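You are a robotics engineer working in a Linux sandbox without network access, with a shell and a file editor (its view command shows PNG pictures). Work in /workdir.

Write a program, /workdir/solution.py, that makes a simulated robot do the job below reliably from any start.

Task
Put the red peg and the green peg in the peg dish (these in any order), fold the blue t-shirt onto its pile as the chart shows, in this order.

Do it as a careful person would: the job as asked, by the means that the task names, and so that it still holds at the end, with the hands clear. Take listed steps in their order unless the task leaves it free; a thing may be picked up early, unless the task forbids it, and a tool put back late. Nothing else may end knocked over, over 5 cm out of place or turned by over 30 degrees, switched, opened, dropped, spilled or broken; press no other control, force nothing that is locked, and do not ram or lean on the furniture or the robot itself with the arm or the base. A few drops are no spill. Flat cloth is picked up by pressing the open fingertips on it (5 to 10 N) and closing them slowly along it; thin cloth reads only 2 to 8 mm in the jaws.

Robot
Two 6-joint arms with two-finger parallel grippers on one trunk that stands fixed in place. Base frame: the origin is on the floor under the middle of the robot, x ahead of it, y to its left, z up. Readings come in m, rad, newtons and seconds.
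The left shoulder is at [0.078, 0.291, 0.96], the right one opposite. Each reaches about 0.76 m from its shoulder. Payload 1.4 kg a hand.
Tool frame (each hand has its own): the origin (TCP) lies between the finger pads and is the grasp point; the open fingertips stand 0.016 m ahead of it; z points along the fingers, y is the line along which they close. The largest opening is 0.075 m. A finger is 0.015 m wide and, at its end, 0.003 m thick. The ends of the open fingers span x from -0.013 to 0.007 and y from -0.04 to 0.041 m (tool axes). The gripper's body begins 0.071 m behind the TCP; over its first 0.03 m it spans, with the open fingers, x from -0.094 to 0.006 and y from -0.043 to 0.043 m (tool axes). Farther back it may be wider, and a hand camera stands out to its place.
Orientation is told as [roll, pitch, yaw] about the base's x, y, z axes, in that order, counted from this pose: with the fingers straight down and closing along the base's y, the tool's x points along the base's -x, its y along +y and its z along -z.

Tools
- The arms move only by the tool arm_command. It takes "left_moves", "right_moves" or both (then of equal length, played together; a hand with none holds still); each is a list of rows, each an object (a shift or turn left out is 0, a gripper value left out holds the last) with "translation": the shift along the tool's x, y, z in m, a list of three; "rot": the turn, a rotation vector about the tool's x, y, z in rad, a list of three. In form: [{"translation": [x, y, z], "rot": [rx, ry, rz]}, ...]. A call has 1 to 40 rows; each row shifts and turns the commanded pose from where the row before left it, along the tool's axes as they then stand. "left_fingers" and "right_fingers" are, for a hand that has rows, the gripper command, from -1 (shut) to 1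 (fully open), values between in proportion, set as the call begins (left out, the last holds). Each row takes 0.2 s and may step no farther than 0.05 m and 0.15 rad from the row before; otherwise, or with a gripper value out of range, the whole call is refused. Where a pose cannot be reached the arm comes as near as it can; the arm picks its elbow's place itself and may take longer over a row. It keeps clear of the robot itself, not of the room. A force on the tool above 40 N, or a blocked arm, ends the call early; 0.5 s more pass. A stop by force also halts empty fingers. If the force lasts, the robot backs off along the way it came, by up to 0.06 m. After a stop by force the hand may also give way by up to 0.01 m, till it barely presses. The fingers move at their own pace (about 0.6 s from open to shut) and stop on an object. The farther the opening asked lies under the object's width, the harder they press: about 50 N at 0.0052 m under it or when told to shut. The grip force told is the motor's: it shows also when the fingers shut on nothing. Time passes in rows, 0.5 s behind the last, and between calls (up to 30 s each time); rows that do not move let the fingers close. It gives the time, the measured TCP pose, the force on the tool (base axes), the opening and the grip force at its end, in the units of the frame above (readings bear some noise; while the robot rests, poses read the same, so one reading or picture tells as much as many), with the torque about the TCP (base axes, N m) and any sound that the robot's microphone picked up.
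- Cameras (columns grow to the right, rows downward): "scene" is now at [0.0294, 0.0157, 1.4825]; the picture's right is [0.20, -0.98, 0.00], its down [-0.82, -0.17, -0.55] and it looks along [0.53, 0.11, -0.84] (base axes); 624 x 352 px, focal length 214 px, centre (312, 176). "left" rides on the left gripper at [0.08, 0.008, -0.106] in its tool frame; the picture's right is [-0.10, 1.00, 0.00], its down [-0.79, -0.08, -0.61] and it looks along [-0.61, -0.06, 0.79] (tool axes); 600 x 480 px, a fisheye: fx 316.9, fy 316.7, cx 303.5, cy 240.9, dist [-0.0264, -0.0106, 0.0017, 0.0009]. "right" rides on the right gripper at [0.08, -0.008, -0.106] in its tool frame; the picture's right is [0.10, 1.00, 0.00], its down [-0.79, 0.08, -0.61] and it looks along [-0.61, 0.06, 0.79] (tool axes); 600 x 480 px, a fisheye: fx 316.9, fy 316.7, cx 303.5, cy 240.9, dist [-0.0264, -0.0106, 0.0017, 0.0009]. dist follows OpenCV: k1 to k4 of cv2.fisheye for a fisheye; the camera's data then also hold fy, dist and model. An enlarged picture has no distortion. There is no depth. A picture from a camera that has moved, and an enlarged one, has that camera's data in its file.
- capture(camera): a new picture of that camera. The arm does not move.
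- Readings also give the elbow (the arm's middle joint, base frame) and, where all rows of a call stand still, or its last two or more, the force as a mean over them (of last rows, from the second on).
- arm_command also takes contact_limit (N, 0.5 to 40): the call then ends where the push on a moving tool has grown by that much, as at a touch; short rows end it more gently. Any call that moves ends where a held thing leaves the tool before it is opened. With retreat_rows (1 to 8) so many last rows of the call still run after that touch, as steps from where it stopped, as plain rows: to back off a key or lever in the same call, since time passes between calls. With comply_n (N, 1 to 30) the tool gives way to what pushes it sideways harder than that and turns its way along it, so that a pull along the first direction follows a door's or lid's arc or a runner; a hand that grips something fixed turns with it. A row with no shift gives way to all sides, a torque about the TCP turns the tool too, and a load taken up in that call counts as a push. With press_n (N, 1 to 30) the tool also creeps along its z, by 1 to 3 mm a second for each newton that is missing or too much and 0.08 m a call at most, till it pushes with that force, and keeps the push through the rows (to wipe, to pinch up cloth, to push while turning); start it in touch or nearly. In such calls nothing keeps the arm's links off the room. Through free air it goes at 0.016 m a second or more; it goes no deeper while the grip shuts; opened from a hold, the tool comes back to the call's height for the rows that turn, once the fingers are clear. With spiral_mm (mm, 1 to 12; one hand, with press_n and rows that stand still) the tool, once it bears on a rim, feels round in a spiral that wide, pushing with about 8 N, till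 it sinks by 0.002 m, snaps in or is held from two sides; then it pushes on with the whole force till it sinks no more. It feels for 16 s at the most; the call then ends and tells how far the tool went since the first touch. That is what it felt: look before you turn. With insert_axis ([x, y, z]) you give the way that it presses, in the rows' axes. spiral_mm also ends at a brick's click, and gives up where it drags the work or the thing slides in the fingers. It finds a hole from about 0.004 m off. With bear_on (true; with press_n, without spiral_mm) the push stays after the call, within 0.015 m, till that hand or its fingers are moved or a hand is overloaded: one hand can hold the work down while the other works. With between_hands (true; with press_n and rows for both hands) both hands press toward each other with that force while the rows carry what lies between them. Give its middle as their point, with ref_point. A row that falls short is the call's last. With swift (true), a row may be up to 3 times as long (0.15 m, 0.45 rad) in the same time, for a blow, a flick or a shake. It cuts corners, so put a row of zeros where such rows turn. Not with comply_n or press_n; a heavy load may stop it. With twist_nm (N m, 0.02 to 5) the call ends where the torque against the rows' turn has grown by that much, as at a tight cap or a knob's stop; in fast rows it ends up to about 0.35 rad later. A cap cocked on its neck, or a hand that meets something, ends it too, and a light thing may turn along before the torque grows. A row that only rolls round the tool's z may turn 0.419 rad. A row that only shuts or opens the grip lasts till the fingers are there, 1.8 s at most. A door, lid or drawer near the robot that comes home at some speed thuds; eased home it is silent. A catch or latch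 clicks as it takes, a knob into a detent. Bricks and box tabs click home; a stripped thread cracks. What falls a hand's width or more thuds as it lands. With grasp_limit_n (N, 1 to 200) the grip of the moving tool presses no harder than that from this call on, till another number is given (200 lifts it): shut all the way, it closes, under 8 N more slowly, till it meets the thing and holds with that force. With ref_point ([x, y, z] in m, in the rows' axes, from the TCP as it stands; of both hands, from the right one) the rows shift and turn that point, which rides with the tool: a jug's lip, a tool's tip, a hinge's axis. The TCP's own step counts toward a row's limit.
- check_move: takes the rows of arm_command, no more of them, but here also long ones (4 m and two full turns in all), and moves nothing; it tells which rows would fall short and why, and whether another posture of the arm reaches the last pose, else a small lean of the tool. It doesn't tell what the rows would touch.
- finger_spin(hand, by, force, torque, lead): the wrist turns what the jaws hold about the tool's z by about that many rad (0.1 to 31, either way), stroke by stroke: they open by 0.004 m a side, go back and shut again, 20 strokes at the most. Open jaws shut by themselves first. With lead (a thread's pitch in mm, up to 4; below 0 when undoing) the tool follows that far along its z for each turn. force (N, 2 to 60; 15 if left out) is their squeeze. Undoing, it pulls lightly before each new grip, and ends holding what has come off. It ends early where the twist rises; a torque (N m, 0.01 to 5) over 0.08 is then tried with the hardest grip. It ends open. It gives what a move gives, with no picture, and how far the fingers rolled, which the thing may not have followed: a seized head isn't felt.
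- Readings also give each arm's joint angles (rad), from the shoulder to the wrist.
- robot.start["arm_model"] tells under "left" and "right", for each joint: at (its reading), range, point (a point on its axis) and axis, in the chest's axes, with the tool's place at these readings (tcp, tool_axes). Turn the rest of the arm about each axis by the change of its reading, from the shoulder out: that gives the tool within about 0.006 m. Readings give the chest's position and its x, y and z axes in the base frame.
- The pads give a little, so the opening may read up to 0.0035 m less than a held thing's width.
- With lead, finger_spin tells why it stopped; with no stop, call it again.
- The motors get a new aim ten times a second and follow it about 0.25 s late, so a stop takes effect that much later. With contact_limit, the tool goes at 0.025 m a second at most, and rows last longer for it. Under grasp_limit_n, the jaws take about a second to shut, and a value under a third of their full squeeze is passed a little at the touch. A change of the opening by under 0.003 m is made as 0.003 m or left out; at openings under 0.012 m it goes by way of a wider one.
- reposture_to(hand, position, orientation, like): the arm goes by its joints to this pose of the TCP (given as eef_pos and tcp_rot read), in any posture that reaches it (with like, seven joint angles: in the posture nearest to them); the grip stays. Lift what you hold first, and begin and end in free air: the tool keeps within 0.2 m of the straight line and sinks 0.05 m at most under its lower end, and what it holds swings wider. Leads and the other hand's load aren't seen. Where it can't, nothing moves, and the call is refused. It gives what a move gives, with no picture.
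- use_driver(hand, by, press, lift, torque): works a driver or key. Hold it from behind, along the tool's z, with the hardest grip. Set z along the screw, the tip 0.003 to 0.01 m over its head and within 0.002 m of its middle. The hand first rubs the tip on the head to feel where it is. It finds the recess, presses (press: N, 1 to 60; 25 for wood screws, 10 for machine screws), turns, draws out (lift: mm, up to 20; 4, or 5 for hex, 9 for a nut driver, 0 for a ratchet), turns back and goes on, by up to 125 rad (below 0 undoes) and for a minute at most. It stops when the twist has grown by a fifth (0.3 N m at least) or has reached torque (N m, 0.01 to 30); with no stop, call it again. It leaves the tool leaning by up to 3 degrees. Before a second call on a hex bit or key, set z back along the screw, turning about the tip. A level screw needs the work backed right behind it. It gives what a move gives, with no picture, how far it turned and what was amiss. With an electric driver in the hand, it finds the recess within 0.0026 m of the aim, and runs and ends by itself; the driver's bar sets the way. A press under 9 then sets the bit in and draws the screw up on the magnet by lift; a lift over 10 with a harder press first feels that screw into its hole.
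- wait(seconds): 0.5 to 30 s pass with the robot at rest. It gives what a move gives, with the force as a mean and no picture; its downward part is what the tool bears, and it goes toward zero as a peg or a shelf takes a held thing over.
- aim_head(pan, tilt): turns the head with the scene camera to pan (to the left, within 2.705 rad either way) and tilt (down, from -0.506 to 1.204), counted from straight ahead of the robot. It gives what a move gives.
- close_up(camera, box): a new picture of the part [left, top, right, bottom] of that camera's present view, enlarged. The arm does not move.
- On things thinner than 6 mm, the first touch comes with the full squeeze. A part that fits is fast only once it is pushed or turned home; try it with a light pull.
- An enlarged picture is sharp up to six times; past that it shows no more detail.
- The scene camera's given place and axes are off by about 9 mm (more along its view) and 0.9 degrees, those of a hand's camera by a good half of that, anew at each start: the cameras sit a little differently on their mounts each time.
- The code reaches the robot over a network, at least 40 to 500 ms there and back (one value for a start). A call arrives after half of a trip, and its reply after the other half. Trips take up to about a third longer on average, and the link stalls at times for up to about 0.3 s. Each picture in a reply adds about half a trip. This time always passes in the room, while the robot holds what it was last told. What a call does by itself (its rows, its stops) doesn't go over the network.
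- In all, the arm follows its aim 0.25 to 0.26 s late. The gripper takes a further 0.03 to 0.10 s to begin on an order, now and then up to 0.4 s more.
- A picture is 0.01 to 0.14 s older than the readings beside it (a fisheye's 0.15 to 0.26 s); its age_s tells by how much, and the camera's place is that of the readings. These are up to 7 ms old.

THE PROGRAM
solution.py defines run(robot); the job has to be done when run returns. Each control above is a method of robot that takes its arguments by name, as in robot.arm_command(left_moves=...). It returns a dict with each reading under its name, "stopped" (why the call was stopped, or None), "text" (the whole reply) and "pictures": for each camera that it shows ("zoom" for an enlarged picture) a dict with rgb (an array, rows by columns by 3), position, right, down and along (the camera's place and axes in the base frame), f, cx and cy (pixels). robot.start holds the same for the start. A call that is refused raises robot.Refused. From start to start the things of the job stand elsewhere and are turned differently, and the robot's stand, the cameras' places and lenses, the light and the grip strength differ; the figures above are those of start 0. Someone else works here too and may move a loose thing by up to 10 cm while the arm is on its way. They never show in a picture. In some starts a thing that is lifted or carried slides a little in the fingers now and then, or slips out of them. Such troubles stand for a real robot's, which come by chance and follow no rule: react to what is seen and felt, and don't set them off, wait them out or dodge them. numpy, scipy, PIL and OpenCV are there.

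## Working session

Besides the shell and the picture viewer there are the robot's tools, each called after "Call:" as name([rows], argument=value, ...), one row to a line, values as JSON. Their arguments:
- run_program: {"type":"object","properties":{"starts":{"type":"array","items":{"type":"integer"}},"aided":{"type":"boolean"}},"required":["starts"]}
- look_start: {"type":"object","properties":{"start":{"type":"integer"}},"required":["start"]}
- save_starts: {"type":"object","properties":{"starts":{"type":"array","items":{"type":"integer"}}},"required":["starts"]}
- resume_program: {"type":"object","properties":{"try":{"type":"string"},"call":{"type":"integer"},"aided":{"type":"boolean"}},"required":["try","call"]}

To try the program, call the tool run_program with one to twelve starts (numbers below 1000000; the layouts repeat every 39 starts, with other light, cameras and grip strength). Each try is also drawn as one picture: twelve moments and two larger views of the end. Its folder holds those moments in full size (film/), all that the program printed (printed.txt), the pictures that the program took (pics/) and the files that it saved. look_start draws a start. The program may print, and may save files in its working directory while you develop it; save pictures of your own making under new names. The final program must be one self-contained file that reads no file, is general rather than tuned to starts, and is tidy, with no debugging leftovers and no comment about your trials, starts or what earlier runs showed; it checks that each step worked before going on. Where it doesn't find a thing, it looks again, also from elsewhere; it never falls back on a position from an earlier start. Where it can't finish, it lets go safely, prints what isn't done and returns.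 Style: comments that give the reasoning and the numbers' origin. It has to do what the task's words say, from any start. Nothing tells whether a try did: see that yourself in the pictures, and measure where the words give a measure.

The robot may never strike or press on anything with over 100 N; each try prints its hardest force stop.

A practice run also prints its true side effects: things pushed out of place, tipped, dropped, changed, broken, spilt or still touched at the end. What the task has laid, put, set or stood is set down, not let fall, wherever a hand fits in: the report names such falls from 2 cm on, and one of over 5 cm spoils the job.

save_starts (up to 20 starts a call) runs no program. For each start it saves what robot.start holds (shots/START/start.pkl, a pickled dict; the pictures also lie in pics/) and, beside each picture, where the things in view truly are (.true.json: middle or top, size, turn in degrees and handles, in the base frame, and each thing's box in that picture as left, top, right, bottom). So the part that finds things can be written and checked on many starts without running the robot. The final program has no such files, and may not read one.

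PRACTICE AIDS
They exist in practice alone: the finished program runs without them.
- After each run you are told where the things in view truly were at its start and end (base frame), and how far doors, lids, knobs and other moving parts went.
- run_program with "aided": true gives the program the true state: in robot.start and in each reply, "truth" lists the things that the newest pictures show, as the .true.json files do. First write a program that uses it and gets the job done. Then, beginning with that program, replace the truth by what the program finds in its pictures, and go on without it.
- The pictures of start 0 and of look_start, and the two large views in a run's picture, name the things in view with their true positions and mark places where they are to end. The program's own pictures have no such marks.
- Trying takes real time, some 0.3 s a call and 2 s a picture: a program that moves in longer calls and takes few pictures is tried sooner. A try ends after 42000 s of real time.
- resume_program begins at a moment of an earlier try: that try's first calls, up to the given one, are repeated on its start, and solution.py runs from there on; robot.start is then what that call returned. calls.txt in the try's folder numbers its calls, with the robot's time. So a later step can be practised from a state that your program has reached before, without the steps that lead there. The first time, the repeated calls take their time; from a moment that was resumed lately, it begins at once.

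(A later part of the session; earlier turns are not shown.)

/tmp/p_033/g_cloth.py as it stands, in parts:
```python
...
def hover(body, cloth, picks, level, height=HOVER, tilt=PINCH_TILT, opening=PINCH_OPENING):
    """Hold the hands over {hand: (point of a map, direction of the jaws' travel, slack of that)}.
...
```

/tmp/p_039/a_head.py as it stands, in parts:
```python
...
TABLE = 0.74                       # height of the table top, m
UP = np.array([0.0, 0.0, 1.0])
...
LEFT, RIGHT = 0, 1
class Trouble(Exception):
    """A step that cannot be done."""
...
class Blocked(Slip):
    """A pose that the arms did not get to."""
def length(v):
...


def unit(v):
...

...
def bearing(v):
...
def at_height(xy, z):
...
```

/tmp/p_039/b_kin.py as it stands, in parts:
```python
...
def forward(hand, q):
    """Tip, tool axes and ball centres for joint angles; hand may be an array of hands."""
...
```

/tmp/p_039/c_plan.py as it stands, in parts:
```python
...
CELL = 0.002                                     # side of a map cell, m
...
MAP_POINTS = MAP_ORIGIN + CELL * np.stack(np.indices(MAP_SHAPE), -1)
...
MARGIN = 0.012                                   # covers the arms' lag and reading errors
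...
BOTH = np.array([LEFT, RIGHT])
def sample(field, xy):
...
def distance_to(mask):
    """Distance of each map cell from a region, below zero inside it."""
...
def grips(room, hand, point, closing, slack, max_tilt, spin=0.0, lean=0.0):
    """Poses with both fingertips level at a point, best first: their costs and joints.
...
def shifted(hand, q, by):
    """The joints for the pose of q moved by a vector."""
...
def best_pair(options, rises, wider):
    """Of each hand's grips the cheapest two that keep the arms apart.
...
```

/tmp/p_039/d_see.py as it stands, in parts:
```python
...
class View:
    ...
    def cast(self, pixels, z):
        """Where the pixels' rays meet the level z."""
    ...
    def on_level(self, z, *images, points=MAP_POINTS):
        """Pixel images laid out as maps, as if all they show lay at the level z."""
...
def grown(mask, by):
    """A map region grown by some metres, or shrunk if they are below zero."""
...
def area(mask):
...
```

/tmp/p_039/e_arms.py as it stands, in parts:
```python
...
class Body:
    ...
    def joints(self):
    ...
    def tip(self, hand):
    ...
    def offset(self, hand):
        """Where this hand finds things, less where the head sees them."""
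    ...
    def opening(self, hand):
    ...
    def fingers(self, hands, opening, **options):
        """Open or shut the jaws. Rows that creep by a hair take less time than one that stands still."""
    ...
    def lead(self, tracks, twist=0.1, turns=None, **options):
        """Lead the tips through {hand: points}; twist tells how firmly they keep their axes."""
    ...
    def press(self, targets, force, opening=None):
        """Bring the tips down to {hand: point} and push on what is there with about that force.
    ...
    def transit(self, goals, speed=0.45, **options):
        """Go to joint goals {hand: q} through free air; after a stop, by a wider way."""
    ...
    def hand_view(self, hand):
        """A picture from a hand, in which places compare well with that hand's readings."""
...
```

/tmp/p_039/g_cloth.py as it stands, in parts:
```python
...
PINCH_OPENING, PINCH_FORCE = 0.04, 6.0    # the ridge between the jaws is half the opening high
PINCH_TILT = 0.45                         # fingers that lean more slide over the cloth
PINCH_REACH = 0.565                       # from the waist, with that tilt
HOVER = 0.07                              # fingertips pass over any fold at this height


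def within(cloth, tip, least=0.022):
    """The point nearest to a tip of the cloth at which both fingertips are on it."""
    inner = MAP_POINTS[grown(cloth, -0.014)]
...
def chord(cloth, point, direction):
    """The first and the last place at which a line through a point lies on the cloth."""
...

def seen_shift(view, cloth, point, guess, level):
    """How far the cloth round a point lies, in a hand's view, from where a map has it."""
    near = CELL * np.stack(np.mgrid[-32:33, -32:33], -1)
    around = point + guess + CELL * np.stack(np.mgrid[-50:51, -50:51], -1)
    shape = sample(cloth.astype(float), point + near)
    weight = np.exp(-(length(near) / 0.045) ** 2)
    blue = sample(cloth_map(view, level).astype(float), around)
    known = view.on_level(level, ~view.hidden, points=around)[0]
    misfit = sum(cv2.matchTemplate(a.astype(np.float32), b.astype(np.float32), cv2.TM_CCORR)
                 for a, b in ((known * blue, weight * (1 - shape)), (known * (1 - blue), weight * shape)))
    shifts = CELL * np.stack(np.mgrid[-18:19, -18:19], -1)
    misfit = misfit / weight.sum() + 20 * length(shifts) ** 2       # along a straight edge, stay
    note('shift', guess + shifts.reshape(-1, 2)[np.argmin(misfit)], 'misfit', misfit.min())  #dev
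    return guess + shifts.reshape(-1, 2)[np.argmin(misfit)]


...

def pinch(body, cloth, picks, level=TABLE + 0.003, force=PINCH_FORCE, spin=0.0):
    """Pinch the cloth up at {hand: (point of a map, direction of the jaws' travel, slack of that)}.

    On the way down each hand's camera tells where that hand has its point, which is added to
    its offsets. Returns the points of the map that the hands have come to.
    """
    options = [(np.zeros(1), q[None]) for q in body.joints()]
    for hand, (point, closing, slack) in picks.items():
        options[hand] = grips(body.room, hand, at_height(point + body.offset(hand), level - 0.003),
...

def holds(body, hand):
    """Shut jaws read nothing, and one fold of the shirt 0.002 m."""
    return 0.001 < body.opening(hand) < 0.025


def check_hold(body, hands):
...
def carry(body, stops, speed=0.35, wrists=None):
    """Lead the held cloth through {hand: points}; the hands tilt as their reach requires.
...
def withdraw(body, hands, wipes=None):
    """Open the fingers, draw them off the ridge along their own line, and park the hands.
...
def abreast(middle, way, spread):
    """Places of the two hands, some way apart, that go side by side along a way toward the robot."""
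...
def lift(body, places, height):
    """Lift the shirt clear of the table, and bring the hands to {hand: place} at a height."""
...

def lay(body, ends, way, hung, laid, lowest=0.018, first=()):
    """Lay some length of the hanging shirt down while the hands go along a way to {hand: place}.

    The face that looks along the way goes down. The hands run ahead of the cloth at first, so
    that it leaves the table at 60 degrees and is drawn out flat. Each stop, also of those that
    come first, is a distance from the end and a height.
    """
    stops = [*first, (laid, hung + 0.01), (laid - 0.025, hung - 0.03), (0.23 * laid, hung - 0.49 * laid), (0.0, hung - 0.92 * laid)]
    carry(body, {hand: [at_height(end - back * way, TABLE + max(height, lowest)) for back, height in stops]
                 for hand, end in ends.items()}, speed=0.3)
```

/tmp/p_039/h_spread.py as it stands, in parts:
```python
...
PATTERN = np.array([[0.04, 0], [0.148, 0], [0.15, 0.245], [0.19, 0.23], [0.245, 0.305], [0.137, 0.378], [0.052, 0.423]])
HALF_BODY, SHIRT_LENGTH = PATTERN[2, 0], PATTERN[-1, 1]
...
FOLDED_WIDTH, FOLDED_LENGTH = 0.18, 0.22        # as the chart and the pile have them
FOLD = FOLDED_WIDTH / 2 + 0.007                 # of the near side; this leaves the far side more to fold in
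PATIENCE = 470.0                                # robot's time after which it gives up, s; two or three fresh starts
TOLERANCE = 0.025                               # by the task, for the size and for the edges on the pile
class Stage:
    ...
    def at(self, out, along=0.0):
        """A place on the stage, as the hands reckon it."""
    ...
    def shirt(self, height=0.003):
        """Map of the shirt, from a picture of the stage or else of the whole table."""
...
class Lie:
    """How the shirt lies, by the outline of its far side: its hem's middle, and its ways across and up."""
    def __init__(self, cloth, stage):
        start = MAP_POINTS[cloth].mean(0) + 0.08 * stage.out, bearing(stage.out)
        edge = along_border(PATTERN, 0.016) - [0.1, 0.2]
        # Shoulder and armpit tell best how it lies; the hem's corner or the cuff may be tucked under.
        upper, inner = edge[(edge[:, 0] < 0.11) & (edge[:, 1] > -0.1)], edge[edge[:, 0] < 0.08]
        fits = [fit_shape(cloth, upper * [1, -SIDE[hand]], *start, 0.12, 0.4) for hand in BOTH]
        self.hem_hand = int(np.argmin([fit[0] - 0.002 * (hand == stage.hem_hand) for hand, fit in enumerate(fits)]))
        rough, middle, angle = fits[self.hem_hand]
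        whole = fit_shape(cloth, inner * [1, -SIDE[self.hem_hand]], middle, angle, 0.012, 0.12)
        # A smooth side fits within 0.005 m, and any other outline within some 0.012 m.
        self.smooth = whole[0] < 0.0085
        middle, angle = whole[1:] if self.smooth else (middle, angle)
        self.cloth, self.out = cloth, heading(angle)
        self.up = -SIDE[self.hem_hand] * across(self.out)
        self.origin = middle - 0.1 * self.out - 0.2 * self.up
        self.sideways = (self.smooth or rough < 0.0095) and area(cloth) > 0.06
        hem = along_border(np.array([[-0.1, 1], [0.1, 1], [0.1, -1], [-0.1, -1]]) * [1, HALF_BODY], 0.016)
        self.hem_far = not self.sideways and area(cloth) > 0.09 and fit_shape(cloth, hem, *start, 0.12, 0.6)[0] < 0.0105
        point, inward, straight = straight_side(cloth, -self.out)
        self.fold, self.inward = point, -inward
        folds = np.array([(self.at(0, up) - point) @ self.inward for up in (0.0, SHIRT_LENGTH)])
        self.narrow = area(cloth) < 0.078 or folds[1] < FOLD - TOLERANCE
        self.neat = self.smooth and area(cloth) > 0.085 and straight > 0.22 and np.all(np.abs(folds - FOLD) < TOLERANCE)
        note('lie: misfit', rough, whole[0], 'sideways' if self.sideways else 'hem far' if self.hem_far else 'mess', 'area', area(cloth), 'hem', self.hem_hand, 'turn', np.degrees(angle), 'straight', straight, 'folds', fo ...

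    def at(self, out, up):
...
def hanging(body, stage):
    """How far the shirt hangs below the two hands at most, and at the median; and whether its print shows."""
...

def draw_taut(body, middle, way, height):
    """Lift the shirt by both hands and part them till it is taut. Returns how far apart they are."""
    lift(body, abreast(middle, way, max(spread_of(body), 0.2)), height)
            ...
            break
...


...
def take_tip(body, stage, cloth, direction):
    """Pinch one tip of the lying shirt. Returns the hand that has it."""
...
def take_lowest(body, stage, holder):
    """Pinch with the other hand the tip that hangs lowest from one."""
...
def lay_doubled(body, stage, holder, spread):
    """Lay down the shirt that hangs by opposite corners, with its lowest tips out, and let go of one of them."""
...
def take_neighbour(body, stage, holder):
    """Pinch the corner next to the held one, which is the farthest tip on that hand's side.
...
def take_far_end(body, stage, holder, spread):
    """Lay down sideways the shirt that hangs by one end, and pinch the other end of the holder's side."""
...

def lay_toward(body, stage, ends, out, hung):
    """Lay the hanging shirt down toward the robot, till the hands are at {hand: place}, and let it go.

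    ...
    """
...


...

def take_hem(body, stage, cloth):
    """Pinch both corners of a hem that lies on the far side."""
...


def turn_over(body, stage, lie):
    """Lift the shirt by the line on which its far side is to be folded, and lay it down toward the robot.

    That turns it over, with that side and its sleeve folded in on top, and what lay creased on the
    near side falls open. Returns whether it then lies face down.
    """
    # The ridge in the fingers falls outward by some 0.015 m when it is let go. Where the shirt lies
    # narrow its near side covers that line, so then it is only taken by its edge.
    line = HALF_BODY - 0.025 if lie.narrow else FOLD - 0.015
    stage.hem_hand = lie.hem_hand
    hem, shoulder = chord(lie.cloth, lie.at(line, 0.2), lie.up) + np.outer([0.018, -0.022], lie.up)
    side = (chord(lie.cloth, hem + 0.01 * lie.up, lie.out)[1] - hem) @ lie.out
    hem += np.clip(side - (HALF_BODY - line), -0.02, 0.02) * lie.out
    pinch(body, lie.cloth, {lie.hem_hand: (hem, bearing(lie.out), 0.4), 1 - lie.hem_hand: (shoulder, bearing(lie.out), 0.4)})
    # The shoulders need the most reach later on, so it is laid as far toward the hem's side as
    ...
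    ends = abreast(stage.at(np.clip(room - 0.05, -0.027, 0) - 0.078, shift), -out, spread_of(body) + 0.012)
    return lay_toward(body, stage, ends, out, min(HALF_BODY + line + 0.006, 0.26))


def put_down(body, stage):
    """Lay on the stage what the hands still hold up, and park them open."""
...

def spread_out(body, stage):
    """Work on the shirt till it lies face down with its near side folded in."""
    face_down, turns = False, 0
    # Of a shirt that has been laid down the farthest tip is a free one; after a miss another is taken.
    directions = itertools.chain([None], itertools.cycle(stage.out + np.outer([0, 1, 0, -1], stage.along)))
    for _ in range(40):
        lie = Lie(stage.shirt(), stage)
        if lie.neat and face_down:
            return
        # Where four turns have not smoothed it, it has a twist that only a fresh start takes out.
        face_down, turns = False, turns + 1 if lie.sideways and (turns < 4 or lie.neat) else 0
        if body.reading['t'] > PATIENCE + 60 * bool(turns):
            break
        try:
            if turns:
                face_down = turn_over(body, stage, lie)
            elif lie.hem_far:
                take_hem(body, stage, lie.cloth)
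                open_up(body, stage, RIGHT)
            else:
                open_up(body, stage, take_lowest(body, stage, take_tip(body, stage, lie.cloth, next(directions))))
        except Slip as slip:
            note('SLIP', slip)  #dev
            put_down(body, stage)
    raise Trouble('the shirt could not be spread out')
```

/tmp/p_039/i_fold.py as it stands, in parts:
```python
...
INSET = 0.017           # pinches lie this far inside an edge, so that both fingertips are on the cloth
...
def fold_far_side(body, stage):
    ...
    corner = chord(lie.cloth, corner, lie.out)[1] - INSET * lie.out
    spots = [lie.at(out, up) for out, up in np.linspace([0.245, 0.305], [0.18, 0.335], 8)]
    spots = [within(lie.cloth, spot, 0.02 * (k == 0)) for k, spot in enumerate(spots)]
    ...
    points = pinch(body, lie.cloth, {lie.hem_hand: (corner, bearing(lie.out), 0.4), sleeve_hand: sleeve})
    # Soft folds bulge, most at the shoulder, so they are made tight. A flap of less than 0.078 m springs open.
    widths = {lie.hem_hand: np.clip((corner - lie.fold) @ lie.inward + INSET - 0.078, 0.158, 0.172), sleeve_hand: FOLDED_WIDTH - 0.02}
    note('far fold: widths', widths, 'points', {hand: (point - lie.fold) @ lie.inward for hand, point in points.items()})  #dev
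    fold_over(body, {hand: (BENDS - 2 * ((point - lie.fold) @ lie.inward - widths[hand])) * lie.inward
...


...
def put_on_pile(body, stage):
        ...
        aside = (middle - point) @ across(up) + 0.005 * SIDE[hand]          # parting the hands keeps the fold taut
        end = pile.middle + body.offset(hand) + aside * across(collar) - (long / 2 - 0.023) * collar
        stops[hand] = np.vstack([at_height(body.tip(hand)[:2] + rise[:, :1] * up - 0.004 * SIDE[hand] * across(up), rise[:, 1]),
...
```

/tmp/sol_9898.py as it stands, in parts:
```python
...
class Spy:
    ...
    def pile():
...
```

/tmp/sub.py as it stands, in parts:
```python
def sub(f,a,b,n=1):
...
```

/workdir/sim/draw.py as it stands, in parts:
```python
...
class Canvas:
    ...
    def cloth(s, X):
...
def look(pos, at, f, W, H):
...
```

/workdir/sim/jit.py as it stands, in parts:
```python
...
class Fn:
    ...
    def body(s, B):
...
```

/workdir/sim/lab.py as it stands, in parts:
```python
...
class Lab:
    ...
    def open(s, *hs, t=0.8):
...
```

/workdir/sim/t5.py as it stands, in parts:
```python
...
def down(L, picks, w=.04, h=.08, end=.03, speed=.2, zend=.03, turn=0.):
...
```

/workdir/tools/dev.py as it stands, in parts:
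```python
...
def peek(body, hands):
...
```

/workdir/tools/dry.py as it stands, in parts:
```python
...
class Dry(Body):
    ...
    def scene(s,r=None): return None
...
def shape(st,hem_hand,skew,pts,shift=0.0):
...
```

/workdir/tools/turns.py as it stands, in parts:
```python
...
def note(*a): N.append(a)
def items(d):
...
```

```bash
cd /workdir; cat /tmp/sub.py; cat build.sh emu.sh; ls keep/039_start85 | head; for d in keep/039_start*; do echo $d; grep -h "reads\|far fold: w\|ROUND\|^   # box\|# lie" $d/log.txt 2>/dev/null | sed -e 's/   # //' -e 's/lie: misfit [0-9. ]*\([a-z]*\).*folds \(.*\) neat\(.*\)/[\1 \2\3]/' -e 's/ROUND \([a-z]*\).*/\1/' -e 's/far fold.*/FAR/' -e 's/^box.*/BOX/' -e 's/reads //' -e 's/0\.07[0-9]*/-/g' | tr '\n' ';' | cut -c1-1500; echo; done
```

```text
def sub(f,a,b,n=1):
    f='/workdir/'+f
    s=open(f).read(); assert a in s,(f,a); open(f,'w').write(s.replace(a,b) if n==0 else s.replace(a,b,n))
#!/bin/bash
# development build: parts + dev aids + experiment
cd /workdir; cat p/[a-y]_*.py tools/dev.py ${1:-e.py} > solution.py
#!/bin/bash
# two at a time
cd /workdir; export OMP_NUM_THREADS=1 OPENBLAS_NUM_THREADS=1; cp solution.py /tmp/sol_$$.py; export SOL=/tmp/sol_$$.py
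printf '%s\n' "$@" | xargs -P2 -n1 python sim/emu.py 2>&1
calls.txt
film
film.png
log.txt
pics
printed.txt
solution.py
keep/039_start105
[mess [0.026 0.022] False];0.0316 0.0043;0.0039 0.0039;side;[hem [0.214 0.09 ] False];0.0023 0.0039;end;0.0035 0.0039;side;[sideways [0.08  0.138] False];0.0039 0.0035;[sideways [0.094 0.086] True];[sideways [0.094 0.086] True];0.0027 0.0031;FAR;BOX;BOX;[mess [ 0.028 -0.055] False];0.0023 0.03;0.0023 0.0023;diagonal;neighbour;0.002 0.0023;end;0.002 0.0035;side;[sideways [0.091 0.104] False];0.0031 0.0031;[sideways [0.127 0.057] False];0.0027 0.0031;[sideways [0.098 0.091] False];0.0031 0.0031;[sideways [0.064 0.032] False];0.0035 0.0039;[mess [0.147 0.087] False];0.0304 0.0031;0.0043 0.0031;diagonal;neighbour;0.0031 0.0039;side;[sideways [0.068 - ] False];0.0062 0.0031;[sideways [0.096 0.115] False];0.002 0.0035;[sideways [0.008 -] False];0.0039 0.0027;[sideways [0.11  0.126] False];0.0047 0.0035;[sideways [- -] False];0.0031 0.03;0.0027 0.0043;diagonal;neighbour;

keep/039_start110

keep/039_start112
[mess [0.013 0.036] False];0.0048 -;0.0041 0.0036;diagonal;neighbour;0.0029 0.0036;end;0.0024 0.0038;side;[sideways [0.094 0.099] False];0.0062 0.0038;[sideways [0.046 -] False];0.0041 0.0036;[sideways [- 0.087] True];0.0026 0.0041;[mess [0.168 0.045] False];0.0036 0.0295;0.0031 0.0026;diagonal;neighbour;0.0036 0.0024;end;0.0036 0.0038;side;[sideways [0.054 0.141] False];0.0036 0.0036;[sideways [0.082 0.053] False];0.0034 0.0038;[sideways [0.14  0.098] False];0.0036 0.0038;[sideways [0.088 0.052] False];0.0036 0.0043;[sideways [0.136 0.1  ] False];0.0036 0.03;0.0034 0.0048;

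keep/039_start78

keep/039_start79
[mess [ 0.081 -0.023] False];0.0047 -;0.004 0.0049;diagonal;[sideways [-0.014  0.052] False];0.003 0.0029;[sideways [-0.06   0.063] False];[sideways [-0.06   0.062] False];[sideways [-0.061  0.063] False];[sideways [-0.06   0.063] False];0.0034 0.0304;0.0034 0.0036;diagonal;neighbour;0.0036 0.0032;side;[mess [0.183 0.138] False];0.0029 0.03;0.0027 0.0046;diagonal;[sideways [0.081 0.023] False];[sideways [0.08  0.023] False];[sideways [0.082 0.022] False];[sideways [0.083 0.021] False];[sideways [0.083 0.022] False];0.0038 0.03;0.0034 0.0036;diagonal;neighbour;0.0025 0.0034;side;[sideways [0.142 0.084] False];0.0036 0.0027;[sideways [0.153 0.047] False];0.004 0.0025;[sideways [0.149 0.129] False];0.0034 0.0042;[sideways [0.084 -] True];[sideways [0.085 -] True];0.004 0.0044;FAR;BOX;0.003 0.0025;BOX;0.0047 0.0044;

keep/039_start80
[mess [0.028 0.022] False];0.0321 0.0046;0.0042 0.0035;diagonal;neighbour;0.0037 0.0037;diagonal;neighbour;0.0024 0.0035;side;[sideways [0.095 0.088] False];0.0044 0.0029;[sideways [0.143 0.017] False];0.0035 0.002;[sideways [0.2   0.068] False];0.004 0.0042;[mess [0.143 0.06 ] False];0.0304 0.0044;0.0042 0.0031;diagonal;neighbour;0.004 0.0033;side;[sideways [0.196 0.085] False];0.0037 0.0033;[mess [0.069 0.02 ] False];0.0022 0.0301;0.0022 0.0048;diagonal;neighbour;0.0029 0.0035;side;[mess [0.157 0.027] False];0.0297 0.0042;0.0046 0.0037;diagonal;neighbour;

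keep/039_start81
[mess [0.027 0.017] False];0.0032 0.0316;0.0028 0.0038;diagonal;neighbour;0.0025 0.0038;end;0.0024 0.0036;side;[sideways [0.113 0.13 ] False];0.0042 0.0038;[sideways [0.097 0.093] True];[sideways [0.097 0.093] True];0.0038 0.0032;FAR;BOX;0.0046 0.0046;BOX;0.005 0.0058;

keep/039_start84
[mess [ 0.038 -0.012] False];0.0038 -;0.0032 0.0035;diagonal;neighbour;0.0038 0.0032;end;0.0035 0.0038;side;[sideways [0.089 0.134] False];0.0038 0.0038;[sideways [0.026 0.111] False];0.0038 0.0032;[sideways [0.021 0.142] False];0.0018 0.0032;[sideways [0.143 0.084] False];0.0035 0.0038;[sideways [0.038 0.044] False];0.0301 0.0046;0.0042 0.0038;diagonal;neighbour;0.0038 0.0035;side;[sideways [0.09  0.089] False];0.0049 0.0038;[sideways [-  0.094] False];0.0046 0.0035;[mess [0.152 0.06 ] False];0.0038 0.0304;0.0035 0.0042;diagonal;neighbour;0.0042 0.0038;side;[hem [0.237 0.115] False];0.0028 0.0021;end;

keep/039_start85
[mess [0.044 0.022] False];0.0023 0.0315;0.0021 0.0046;diagonal;[sideways [-0.026  0.021] False];0.0042 0.0042;[mess [ 0.108 -0.036] False];0.0295 0.0032;0.0036 0.003;diagonal;[sideways [ 0.111 -0.037] False];[sideways [ 0.111 -0.037] False];[sideways [ 0.111 -0.037] False];[sideways [ 0.111 -0.037] False];[sideways [ 0.111 -0.037] False];0.0034 0.0298;0.0032 0.0042;diagonal;neighbour;0.004 0.0036;diagonal;neighbour;0.0036 0.004;end;0.0036 0.0036;side;[sideways [0.016 0.162] False];0.0036 0.0032;[sideways [0.083 -] True];0.0038 0.004;[sideways [0.094 0.101] True];[sideways [0.094 0.101] True];0.0042 0.0029;FAR;BOX;0.0032 0.0042;BOX;0.004 0.0051;

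keep/039_start90
[mess [0.026 0.028] False];0.0322 0.005;0.0045 0.0042;side;[hem [0.227 0.085] False];0.0028 0.0036;end;0.0036 0.0034;side;[sideways [0.122 0.102] False];0.0031 0.0028;[sideways [0.128 0.062] False];0.0034 0.0028;[sideways [0.131 -] False];0.0034 0.0039;[sideways [0.059 0.032] False];0.0039 0.0036;[sideways [0.128 0.08 ] False];0.0031 0.0297;0.0031 0.0034;diagonal;neighbour;0.0025 0.0031;side;[sideways [0.108 0.11 ] True];0.0031 0.0025;[mess [0.121 -] False];0.0039 0.0305;0.0036 0.0028;diagonal;neighbour;0.0036 0.0025;side;[sideways [0.121 0.061] False];

keep/039_start94
[mess [0.031 0.018] False];- 0.0051;0.0033 0.0039;side;[hem [0.233 0.084] False];0.0012 0.0039;end;0.0036 0.0039;side;[sideways [0.095 0.05 ] False];0.0033 0.0033;[sideways [0.136 0.128] False];0.0042 0.0039;[sideways [0.09  0.093] True];0.0036 0.0039;[sideways [0.094 0.106] True];[sideways [0.096 0.104] True];0.0 0.0042;[sideways [0.085 0.111] True];0.0 0.0033;[sideways [0.088 0.107] True];0.0039 0.0036;[sideways [0.083 0.095] True];0.0033 0.0036;[sideways [0.086 0.094] True];[sideways [0.086 0.094] True];0.0021 0.0039;FAR;BOX;BOX;[sideways [0.019 0.086] False];0.0036 0.0039;[sideways [0.015 -] False];0.0042 0.0039;[mess [-0.05   0.093] False];0.03 0.0048;0.0048 0.0045;diagonal;neighbour;0.0045 0.0033;end;0.0027 0.0033;side;[sideways [0.183 0.054] False];0.0018 0.0039;[sideways [0.164 0.114] False];0.0036 0.0036;[sideways [0.1   0.082] True];0.0036 0.0039;[sideways [0.107 0.098] True];[sideways [0.107 0.103] True];0.0036 0.0033;FAR;

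keep/039_start96
[mess [0.037 0.025] False];0.0028 -;0.0025 0.0028;diagonal;neighbour;0.0034 0.0022;side;[sideways [0.167 0.061] False];0.0037 0.0025;[sideways [0.082 0.089] False];0.0037 0.0034;[sideways [0.089 0.033] False];0.0037 0.0037;[mess [0.157 0.095] False];0.0025 0.0298;0.0022 0.0037;diagonal;neighbour;0.0031 0.0031;side;[sideways [- 0.115] False];0.0034 0.0034;[sideways [0.104 0.109] True];0.0037 0.0034;[sideways [0.067 0.112] False];0.0034 0.0037;[sideways [- 0.124] False];0.0037 0.0031;[sideways [- 0.106] False];0.0031 0.0301;0.0028 0.0043;diagonal;neighbour;0.0028 0.0034;diagonal;neighbour;0.0015 0.004;end;0.0043 0.0037;
```

```bash
cd /workdir; cat > /tmp/ed1.py <<'EOF'
from sub import sub
# ---- pinch
sub('p/g_cloth.py', '''HOVER = 0.07                              # fingertips pass over any fold at this height
''', '''HOVER = 0.07                              # fingertips pass over any fold at this height
# Front and back together read 0.003 to 0.0045 m in the jaws. Less is only one of them, by which the
# shirt would hang open and come down twisted; more is an edge that is tucked under.
BOTH_PLIES, TUCKED = 0.003, 0.0045
''')
sub('p/g_cloth.py', '''def seen_shift(view, cloth, point, guess, level):
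    """How far the cloth round a point lies, in a hand's view, from where a map has it."""
    near''', '''def seen_shift(body, hand, cloth, point, level):
    """How far the cloth round a point lies, in a hand's view, from where a map has it."""
    view, guess = body.hand_view(hand), body.offset(hand)
    near''')
sub('p/g_cloth.py', '''    known = view.on_level(level, ~view.hidden, points=around)[0]
''', '''    known = view.on_level(level, ~view.hidden, points=around)[0] & (sample(body.room.blocks['pile'][0], around - guess) > 0.02)
''')
s = open('/workdir/p/g_cloth.py').read()
a, b = s.index('def pinch('), s.index('def holds(')
s = s[:a] + '''def hover(body, picks, level, spin):
    """Bring the open hands over their picks. Returns the joints with which they would touch them."""
    options = [(np.zeros(1), q[None]) for q in body.joints()]
    for hand, (point, closing, slack) in picks.items():
        options[hand] = grips(body.room, hand, at_height(point + body.offset(hand), level - 0.003),
                              closing, slack, PINCH_TILT, spin)
    for wider in (0, 1.5 * MARGIN, 3 * MARGIN):
        if poses := best_pair(options, [HOVER * (hand in picks) for hand in BOTH], wider):
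            with contextlib.suppress(Blocked):
                body.transit({hand: shifted(hand, poses[hand], HOVER * UP) for hand in picks}, opening=PINCH_OPENING)
                return poses
    raise Blocked('the cloth is out of reach')


def pinch(body, cloth, picks, level=TABLE + 0.003, force=PINCH_FORCE, spin=0.0, at_hem=None):
    """Pinch the cloth up at {hand: (point of a map, direction of the jaws' travel, slack of that)}.

    On the way down each hand's camera tells where that hand has its point, which is added to
    its offsets. A hand that has not got both plies tries again farther in, and so does the hand
    at_hem if it has got more. Returns the points of the map that the hands have come to.
    """
    poses, places, offsets, inward = hover(body, picks, level, spin), {}, {}, {}
    for hand, (point, _, _) in picks.items():
        guess = body.offset(hand)
        body.offsets[hand].append(seen_shift(body, hand, cloth, point, level))
        # In some postures the hand stands askew, and one view alone is then up to 0.05 m off.
        trusted = 0.01 if len(body.offsets[hand]) > 4 else 0.04
        offsets[hand] = guess + np.clip(body.offsets[hand][-1] - guess, -trusted, trusted)
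        tip, body.pinched[hand], _ = forward(hand, poses[hand])
        places[hand] = tip + at_height(offsets[hand] - guess, 0.0)
        inward[hand] = unit(MAP_POINTS[cloth & (length(MAP_POINTS - point) < 0.06)].sum(0) / max(np.count_nonzero(cloth & (length(MAP_POINTS - point) < 0.06)), 1) - point)
        note('hover', hand, point, 'closing', np.degrees(bearing(body.pinched[hand][:, 1])), 'tilt', np.arccos(-body.pinched[hand][2, 2]))  #dev
    for again in range(3):
        if again:
            body.fingers(places, PINCH_OPENING)
            body.lead({hand: [body.tip(hand) + 0.02 * UP] for hand in places})
        body.press(places, force)
        body.fingers(places, 0.0)
        peek(body, places); note('reads' if not again else 'REPINCH', body.opening(LEFT), body.opening(RIGHT))  #dev
        places = {hand: place + at_height(0.016 * inward[hand], 0.0) for hand, place in places.items()
                  if body.opening(hand) < BOTH_PLIES or hand == at_hem and body.opening(hand) > TUCKED}
        if not places:
            break
    check_hold(body, picks)
    return {hand: body.tip(hand)[:2] - offsets[hand] for hand in picks}


''' + s[b:]
s = s.replace('''        inward[hand] = unit(MAP_POINTS[cloth & (length(MAP_POINTS - point) < 0.06)].sum(0) / max(np.count_nonzero(cloth & (length(MAP_POINTS - point) < 0.06)), 1) - point)
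''', '''        inward[hand] = unit(np.sum(MAP_POINTS[cloth & (length(MAP_POINTS - point) < 0.06)] - point, 0))
''')
open('/workdir/p/g_cloth.py', 'w').write(s)
EOF
PYTHONPATH=/tmp python /tmp/ed1.py; grep -n "seen_shift\|hanging(" p/* tools/*.py sim/*.py | head -20; sed -n 1,60p tools/fits.py; grep -n "'pile'" p/*
```

```text
p/g_cloth.py:27:def seen_shift(body, hand, cloth, point, level):
p/g_cloth.py:73:        body.offsets[hand].append(seen_shift(body, hand, cloth, point, level))
p/h_spread.py:114:def hanging(body, stage):
p/h_spread.py:239:    face_down, laid = hanging(body, stage)[2], min(hung + 0.03, far - 0.025)
p/h_spread.py:257:        deepest, median, _ = hanging(body, stage)
tools/dry.py:7:G['note']=note; G['seen_shift']=lambda *a:np.zeros(2)
tools/shifts.py:1:# every seen_shift of a batch: hand picture, the head map it was matched with
# fits.py out start:t0:t1 ... : lies with the fitted pattern
import sys,re; sys.path.insert(0,'/workdir/tools')
from turns import *
import glob
W,H,S=336,270,570; tiles=[]
def px(p): return (int(W/2-p[1]*S),int(H-(p[0]-0.2)*S))
def stage_of(d):
    m=re.search(r'# stage \[(.*?)\] (\S+)',open(d+'/log.txt').read()); o=heading(float(m.group(2)))
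    return types.SimpleNamespace(out=o,along=across(o),hem_hand=None,middle=np.array(m.group(1).split(),float))
def lie_of(d,it):
    v=View(load(it['f'])); st=stage_of(d); st.view=v
    c=max(parts(cloth_map(v,TABLE+0.003),0.006),key=lambda c:area(c&(length(MAP_POINTS-st.middle-0.05*st.out)<0.2)))
    return Lie(c,st)
if __name__=='__main__':
  for a in sys.argv[2:]:
    s,t0,t1=a.split(':'); d=sorted(glob.glob(f'/workdir/keep/*start{s}'))[-1]; its=[i for i in items(d) if float(t0)<=i['t']<=float(t1) and i['tag'] in ('lie','strip')]
    for k,it in enumerate(its):
        if k+1<len(its) and its[k+1]['t']==it['t']: continue
        im=top(it,W,H,S); m=re.search(r"own_corners': (\[\[.*?\]\])",it['true'])
        for k,c in enumerate(eval(m.group(1)) if m else []): cv2.circle(im,px(c),4,(0,255,0) if k<2 else (255,0,255),2)
        txt=''
        if it['tag']=='lie':
            l=lie_of(d,it); cv2.polylines(im,[np.array([px(l.at(*p)) for p in np.vstack([[0,0],PATTERN,[0,0.4],[0,0]])])],False,(0,255,255),1); txt=re.search(r'folds (\[.*\])',it['more']).group(1)
        for c,w in (((0,0,0),3),((0,255,255),1)): cv2.putText(im,f"{s}:{it['t']:.0f} {txt}",(2,14),0,0.5,c,w)
        tiles.append(im)
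  prog.sheet(tiles,4,sys.argv[1],1); print(len(tiles))
p/f_pegs.py:30:        room.put('pile', self.pile, PILE_TOP)
p/f_pegs.py:126:    with body.room.touching('pile', 'dish'):        # the grip was planned clear of them, as the head sees all three
p/f_push.py:214:    return Box(body, 'pile', cloth_map, PILE_SIZE, PILE_TOP, *min(fits, key=lambda fit: fit[0])[1:])
p/g_cloth.py:35:    known = view.on_level(level, ~view.hidden, points=around)[0] & (sample(body.room.blocks['pile'][0], around - guess) > 0.02)
p/i_fold.py:146:    with body.room.touching('pile'):
p/i_fold.py:155:    body.room.put('pile', pile.map, pile.top)
```

```bash
cd /workdir; cat > /tmp/ed2.py <<'EOF'
from sub import sub
f='p/h_spread.py'
s=open('/workdir/'+f).read()
# ---- Lie
a,b=s.index("        self.narrow = area(cloth)"), s.index("        note('lie: misfit'")
s=s[:a]+'''        self.shoulder = folds[1]
        # Of the back nothing but blue shows, and of the front 0.0014 square metres of print or more.
        blue, light = stage.view.on_level(TABLE + 0.003, stage.view.blue, stage.view.light)
        self.face_up = area(grown(cloth, -0.02) & ~blue & (light > np.median(light[cloth]) - 0.1)) > 0.0002
        # Smooth, it is 0.39 m long on the line of the far fold; a shorter one is tucked under or twisted.
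        self.sideways &= np.sum(sample(cloth.astype(float), self.at(0.082, np.arange(-0.1, 0.5, CELL)[:, None]))) * CELL > 0.355
        self.flat = (self.sideways and self.smooth and area(cloth) > 0.085 and straight > 0.22
                     and np.all((folds > [FOLD - TOLERANCE, FOLD - 0.014]) & (folds < FOLD + 0.028)))
        self.neat = self.flat and not self.face_up
'''+s[b:]
s=s.replace("'folds', folds, 'neat', self.neat)","'chord', np.sum(sample(cloth.astype(float), self.at(0.082, np.arange(-0.1, 0.5, CELL)[:, None]))) * CELL, 'UP' if self.face_up else 'DOWN', 'folds', folds, 'neat', self.flat)")
# ---- hanging
a,b=s.index("def hanging("), s.index("def draw_taut(")
s=s[:a]+'''def hanging(body, stage):
    """How far the shirt hangs down, at 100 places from beside the left hand to beside the right one."""
    view, tips = body.scene(), np.array([body.tip(hand) for hand in BOTH])
    line = np.linspace(tips[0] + at_height(0.06 * stage.along, 0.0), tips[1] - at_height(0.06 * stage.along, 0.0), 100)
    drops = np.arange(0.03, tips[0, 2] - TABLE + 0.03, 0.004)
    pixels = view.pixels(line - drops[:, None, None] * UP)
    columns, rows = np.moveaxis(np.clip(pixels, 0, np.array(view.blue.shape[::-1]) - 1).astype(int), -1, 0)
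    shown = sample(grown(stage.pile.cover, 0.02).astype(float), view.cast(pixels, TABLE)) == 0
    lowest = np.max((view.blue[rows, columns] & shown) * drops[:, None], 0)
    note('hung', np.sort(lowest)[-3], 'median', np.median(lowest), 'profile', lowest[2::5], 'spread', length(tips[0] - tips[-1])); look(body, 'hung')  #dev
    return lowest


'''+s[b:]
# ---- lay_toward, open_up
a,b=s.index("def lay_toward("), s.index("def take_hem(")
s=s[:a]+'''def lay_toward(body, stage, ends, out, hung, hem_hand=None):
    """Lay the hanging shirt down toward the robot, till the hands are at {hand: place}, and let it go.

    A sleeve hangs up to 0.1 m lower than the body, curled toward the robot, and is brushed out over
    the table first, from as far out as the chart allows. The body is drawn 0.03 m, which smooths it.
    The hem's free corner curls too. It falls open when the hand at the hem is dipped well below the
    other, and stays so if that hand keeps the lower till the corner has touched down.
    """
    far = min(min((stage.at(0.305) - end) @ out, sample(distance_to(stage.table.chart), end + 0.25 * out) + 0.235)
              for end in ends.values())
    starts, laid, slopes = {hand: end + far * out for hand, end in ends.items()}, min(hung + 0.03, far - 0.025), np.zeros(2)
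    if hem_hand is None:
        lift(body, starts, hung + 0.12)
    else:
        slopes, middle = np.where(BOTH == hem_hand, -0.05, 0.015), (starts[LEFT] + starts[RIGHT]) / 2
        carry(body, {hand: [at_height(middle + 0.91 * (start - middle) - 0.04 * out, TABLE + hung + 0.18 + 2.3 * slopes[hand]),
                            at_height(start, TABLE + hung + 0.12 + slopes[hand])] for hand, start in starts.items()}, speed=0.25)
    look(body, 'hung2')  #dev
    lay(body, ends, -out, hung, laid, first=[(far - 0.01, hung + 0.08), (laid + 0.015, hung + 0.055)], slopes=slopes)
    look(body, 'laid')  #dev
    withdraw(body, BOTH)


def open_up(body, stage, newer):
    """Pass the shirt from corner to corner till it hangs by one of its sides, and lay it down.

    Both hands hold it, and the one with the older grip goes for the next corner. How the shirt
    hangs tells what they hold: by PATTERN, its median drop is under 0.22 m from a diagonal,
    which spans 0.38 m or more, 0.22 to 0.34 m from a side, and more from the hem, which is
    0.26 m wide between the pinches. From both cuffs it hangs with a level hem, and is laid down too.
    """
    stage.hem_hand = None
    for _ in range(4):
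        spread = draw_taut(body, stage.at(0.16), -stage.out, 0.48)
        drops = hanging(body, stage)
        median, low, lower, deepest = np.percentile(drops, [50, 62, 85, 98])
        by_cuffs = spread > 0.42 and low > 0.26 and lower - low < 0.02
        diagonal = median < (0.235 if spread > 0.365 else 0.2) and not by_cuffs
        note('ROUND', 'diagonal' if diagonal else 'end' if median > 0.3 and spread < 0.31 else 'side', 'newer', newer, 'deepest at', np.argsort(drops)[-8:].mean())  #dev
        if deepest < 0.21:
            break                       # a pinch has caught two parts of the shirt
        if diagonal:
            lay_doubled(body, stage, newer, spread)
            newer = take_neighbour(body, stage, newer)
        elif median > 0.3 and spread < 0.31:
            newer = take_far_end(body, stage, newer, spread)
        else:
            hem_hand = int(np.argsort(drops)[-8:].mean() < 50)          # the sleeve hangs lowest
            ends = abreast(stage.at(max(stage.near, -0.085)), -stage.out, spread)
            return lay_toward(body, stage, ends, stage.out, 0.26, hem_hand)
    put_down(body, stage)


'''+s[b:]
a=s.index("def spread_out(")
s=s[:a]+'''def spread_out(body, stage):
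    """Shake the shirt out and turn it over till it lies face down with its near side folded in."""
    # Of a shirt that has been laid down the farthest tip is a free one; after a miss another is taken.
    directions = itertools.chain([None], itertools.cycle(stage.out + np.outer([0, 1, 0, -1], stage.along)))
    lie = None
    while body.reading['t'] < PATIENCE:
        try:
            if lie and lie.hem_far:
                take_hem(body, stage, lie.cloth)
                open_up(body, stage, RIGHT)
            else:
                tip = take_tip(body, stage, lie.cloth if lie else stage.shirt(), next(directions))
                open_up(body, stage, take_lowest(body, stage, tip))
            # Where four turns have not smoothed it, it has a twist that only a fresh start takes out.
            for turns in range(7):
                lie = Lie(stage.shirt(), stage)
                if turns and lie.neat:
                    return
                if not lie.sideways or turns >= (6 if lie.flat else 4):
                    break
                turn_over(body, stage, lie)
        except Slip as slip:
            note('SLIP', slip)  #dev
            put_down(body, stage)
            lie = None
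    raise Trouble('the shirt could not be spread out')


'''
open('/workdir/'+f,'w').write(s)
sub(f,'''    near side falls open. Returns whether it then lies face down.
''','''    near side falls open.
''')
sub(f,'''    # narrow its near side covers that line, so then it is only taken by its edge.
    line = HALF_BODY - 0.025 if lie.narrow else FOLD - 0.015
''','''    # narrow its near side covers that line, so then it is only taken by its edge. Face down it needs
    # two turns anyway, and the first may as well do that.
    narrow = area(lie.cloth) < 0.078 or lie.shoulder < (0.045 if lie.face_up else FOLD - TOLERANCE)
    line = HALF_BODY - 0.025 if narrow else FOLD - 0.015
''')
sub(f,"np.outer([0.018, -0.022], lie.up)","np.outer([0.032, -0.022], lie.up)")
sub(f,"chord(lie.cloth, hem + 0.01 * lie.up, lie.out)","chord(lie.cloth, hem, lie.out)")
sub(f,"1 - lie.hem_hand: (shoulder, bearing(lie.out), 0.4)})","1 - lie.hem_hand: (shoulder, bearing(lie.out), 0.4)},\n          at_hem=lie.hem_hand)")
sub(f,"    return lay_toward(body, stage, ends, out, min(HALF_BODY","    lay_toward(body, stage, ends, out, min(HALF_BODY")
g='p/g_cloth.py'
sub(g,"lowest=0.018, first=()):","lowest=0.018, first=(), slopes=(0.0, 0.0)):")
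sub(g,'''    come first, is a distance from the end and a height.
''','''    come first, is a distance from the end and a height; all but the last two are higher by the slopes.
''')
sub(g,'''    carry(body, {hand: [at_height(end - back * way, TABLE + max(height, lowest)) for back, height in stops]
''','''    carry(body, {hand: [at_height(end - back * way, TABLE + max(height, lowest) + slopes[hand] * (back > laid / 2)) for back, height in stops]
''')
i='p/i_fold.py'
sub(i,"[0.18, 0.335], 8)","[0.18, 0.32], 8)")
sub(i,'''springs open.
    widths = {lie.hem_hand: np.clip((corner - lie.fold) @ lie.inward + INSET - 0.078, 0.158, 0.172), sleeve_hand: FOLDED_WIDTH - 0.02}
''','''springs open,
    # and a wider near side calls for a wider far one, to keep the collar in the middle.
    widths = {lie.hem_hand: np.clip((corner - lie.fold) @ lie.inward + INSET - 0.078, 0.158, 0.172),
              sleeve_hand: FOLDED_WIDTH - 0.02 + np.clip(0.6 * (lie.shoulder - FOLD), -0.008, 0.012)}
''')
sub(i,"(long / 2 - 0.023) * collar","(long / 2 - 0.014) * collar")
EOF
PYTHONPATH=/tmp python /tmp/ed2.py; cat tools/dry.py
```

```text
# kinematics only: the folding steps on ideal cloth maps
import sys,pickle,types; sys.path.insert(0,'/workdir/tools'); import prog, numpy as np
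G={}; prog.use(G,'y'); globals().update({k:v for k,v in G.items() if not k.startswith('__')})
LOG=[]
def note(*a): LOG.append(a)
for k in ('look','tell','peek','slabs','on_pile'): G[k]=lambda *a,**k:None
G['note']=note; G['seen_shift']=lambda *a:np.zeros(2)
LAY=pickle.load(open('/workdir/sim/layouts.pkl','rb'))
class Dry(Body):
    def __init__(s):
        s.room=Room(); s.aim=PARK.copy(); s.offsets=([np.zeros(2)],[np.zeros(2)]); s.pinched=[DOWN,DOWN]; s.w=[0.075,0.075]; s.paths=[]; s.reading={'stopped':None}
    def pose(s,h): return forward(h,s.aim[h])[:2]
    def joints(s): return s.aim.copy()
    def opening(s,h): return s.w[h] or 0.004
    def force(s,h): return np.array([0,0,6.0])
    def play(s,path,hands,speed=0,opening=None,**o):
        s.paths.append(np.array(path)); 
        for h in hands: s.aim[h]=path[-1][h]
        return True
    def fingers(s,hands,opening,**o):
        for h in hands: s.w[h]=opening
    def press(s,targets,force,opening=None):
        s.lead({h:p+np.outer([0.025,0.012,0],UP) for h,p in targets.items()})
    def slide(s,paths,*a):
        for h,p in paths.items(): s.aim[h]=p[-1]
        return {h:np.zeros(3) for h in paths}
    def hand_view(s,h): return None
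    def scene(s,r=None): return None
def rect(m,a,size): return polygon(placed(CORNERS*size,np.array(m[:2],float),a))
class DBox(Box):
    def locate(s):
        s.map=s.cover=rect(s.middle,s.angle,s.size); s.body.room.put(s.name,s.map,s.top)
    def drag(s,cost):
        s.middle,s.angle=s.best_pose(cost); note('drag',s.middle,np.degrees(s.angle),float(cost(s.middle,s.angle))); s.locate()
    def push(s,cost,free): s.drag(cost)
def world(n):
    L=LAY[n]; b=Dry(); t=types.SimpleNamespace(); a,d=L['front']; t.depth=MAP_POINTS@heading(a)-d; c=L['chart']
    t.chart=rect(np.array(c[:2])+0.05*heading(c[2]),c[2],np.array([0.12,0.42])); b.room.put('chart',t.chart,TABLE+0.27)
    t.dish=rect(L['dish'],L['dish'][2],DISH_SIZE); G['Box']=DBox
    G['find_pile']=lambda b,t:DBox(b,'pile',None,PILE_SIZE,PILE_TOP,np.array(L['pile'][:2]),wrap(L['pile'][2]+np.pi/2))
    st=Stage(b,t); st.shirt=lambda h=0:st.cloth; st.cloth=np.zeros(MAP_SHAPE,bool); st.clear(); return b,st
def shape(st,hem_hand,skew,pts,shift=0.0):
    out=heading(bearing(st.out)+skew); up=-SIDE[hem_hand]*across(out); o=st.at(shift+0.015,min(0.03,np.sqrt(0.56**2-(st.middle[0]-0.135)**2)-0.48)*SIDE[hem_hand])-0.197*up
    o=o+st.out*np.clip(sample(distance_to(st.table.chart),o+0.245*out+0.3*up)-0.05,-0.027,0)
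    return polygon([o+a*out+b*up for a,b in pts])
HALF=[tuple(p) for p in PATTERN]+[(0,0.40),(-0.052,0.423),(-0.099,0.40),(-0.099,0)]
STRIP=[(0.08,0),(0.08,0.40),(0.052,0.423),(0,0.40),(-0.052,0.423),(-0.099,0.40),(-0.099,0)]
PACK=[(0.085,0.205),(0.085,0.42),(-0.1,0.42),(-0.1,0.205)]
def step(b,f):
    LOG.clear(); b.aim=PARK.copy()
    b.refusal=''
    try: f(); r=''
    except Trouble as e: r=str(e)
    fl=[a[1] for a in LOG if 'fault' in a[0]]
    gp=[a[1] for a in LOG if a[0]=='pair gap']; hv=[(round(a[4]),round(a[6],2)) for a in LOG if a[0]=='hover']
    mg=min((arm_gaps(*np.moveaxis(forward(BOTH,p)[2],1,0)).min() for p in b.paths),default=0); b.last=list(b.paths); b.paths.clear()
    return ' '.join(f'{1000*x:.0f}' if x>0.009 else '.' for x in fl)+' gap '+' '.join(f'{1000*x:.0f}' for x in gp)+f' min {1000*mg:.0f} '+str(hv[-2:])+r
def run(n,hem,skew,which='tfhp'):
    skew=skew*SIDE[hem]
    b,st=world(n); G['hanging']=lambda *a:(0.3,0.3,True); out=[]
    lie=Lie(shape(st,hem,skew,HALF),st)
    if 't' in which: out.append(step(b,lambda:turn_over(b,st,lie)))
    st.cloth=lie.cloth
    if 'f' in which: out.append(step(b,lambda:fold_far_side(b,st)))
    st.cloth=shape(st,hem,skew,STRIP)
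    if 'h' in which: out.append(step(b,lambda:fold_hem_up(b,st,lie)))
    st.cloth=shape(st,hem,skew,PACK)
    def drawn(body,start,goal,*a):
        r=draw(body,start,goal,*a); st.cloth=rect(goal[0],goal[1],np.array([0.215,0.19])); return r
    G['draw']=drawn
    if 'r' in which: out.append(step(b,lambda:turn_round(b,st,lie.up))); out.append(str([np.round(a[-1],2).tolist() for a in LOG if a[0] in('drag hand','package')][:2]))
    if 'p' in which: out.append(step(b,lambda:put_on_pile(b,st))); out.append(str([np.round(np.hstack([x for x in a[1:] if not isinstance(x,str)]),2).tolist() for a in LOG if a[0] in('drag','shapes')]))
    run.last=b
    return f'{n} x {st.middle[0]:.2f} y {st.middle[1]:.2f} a {bearing(st.out):.1f} hem {hem} skew {skew}: '+' | '.join(out)
if __name__=='__main__':
    from multiprocessing import Pool
    jobs=[(int(n),h,s,sys.argv[1]) for n in sys.argv[3:] for h in (0,1) for s in eval(sys.argv[2])]
    for r in Pool(2).starmap(run,jobs): print(r)
```

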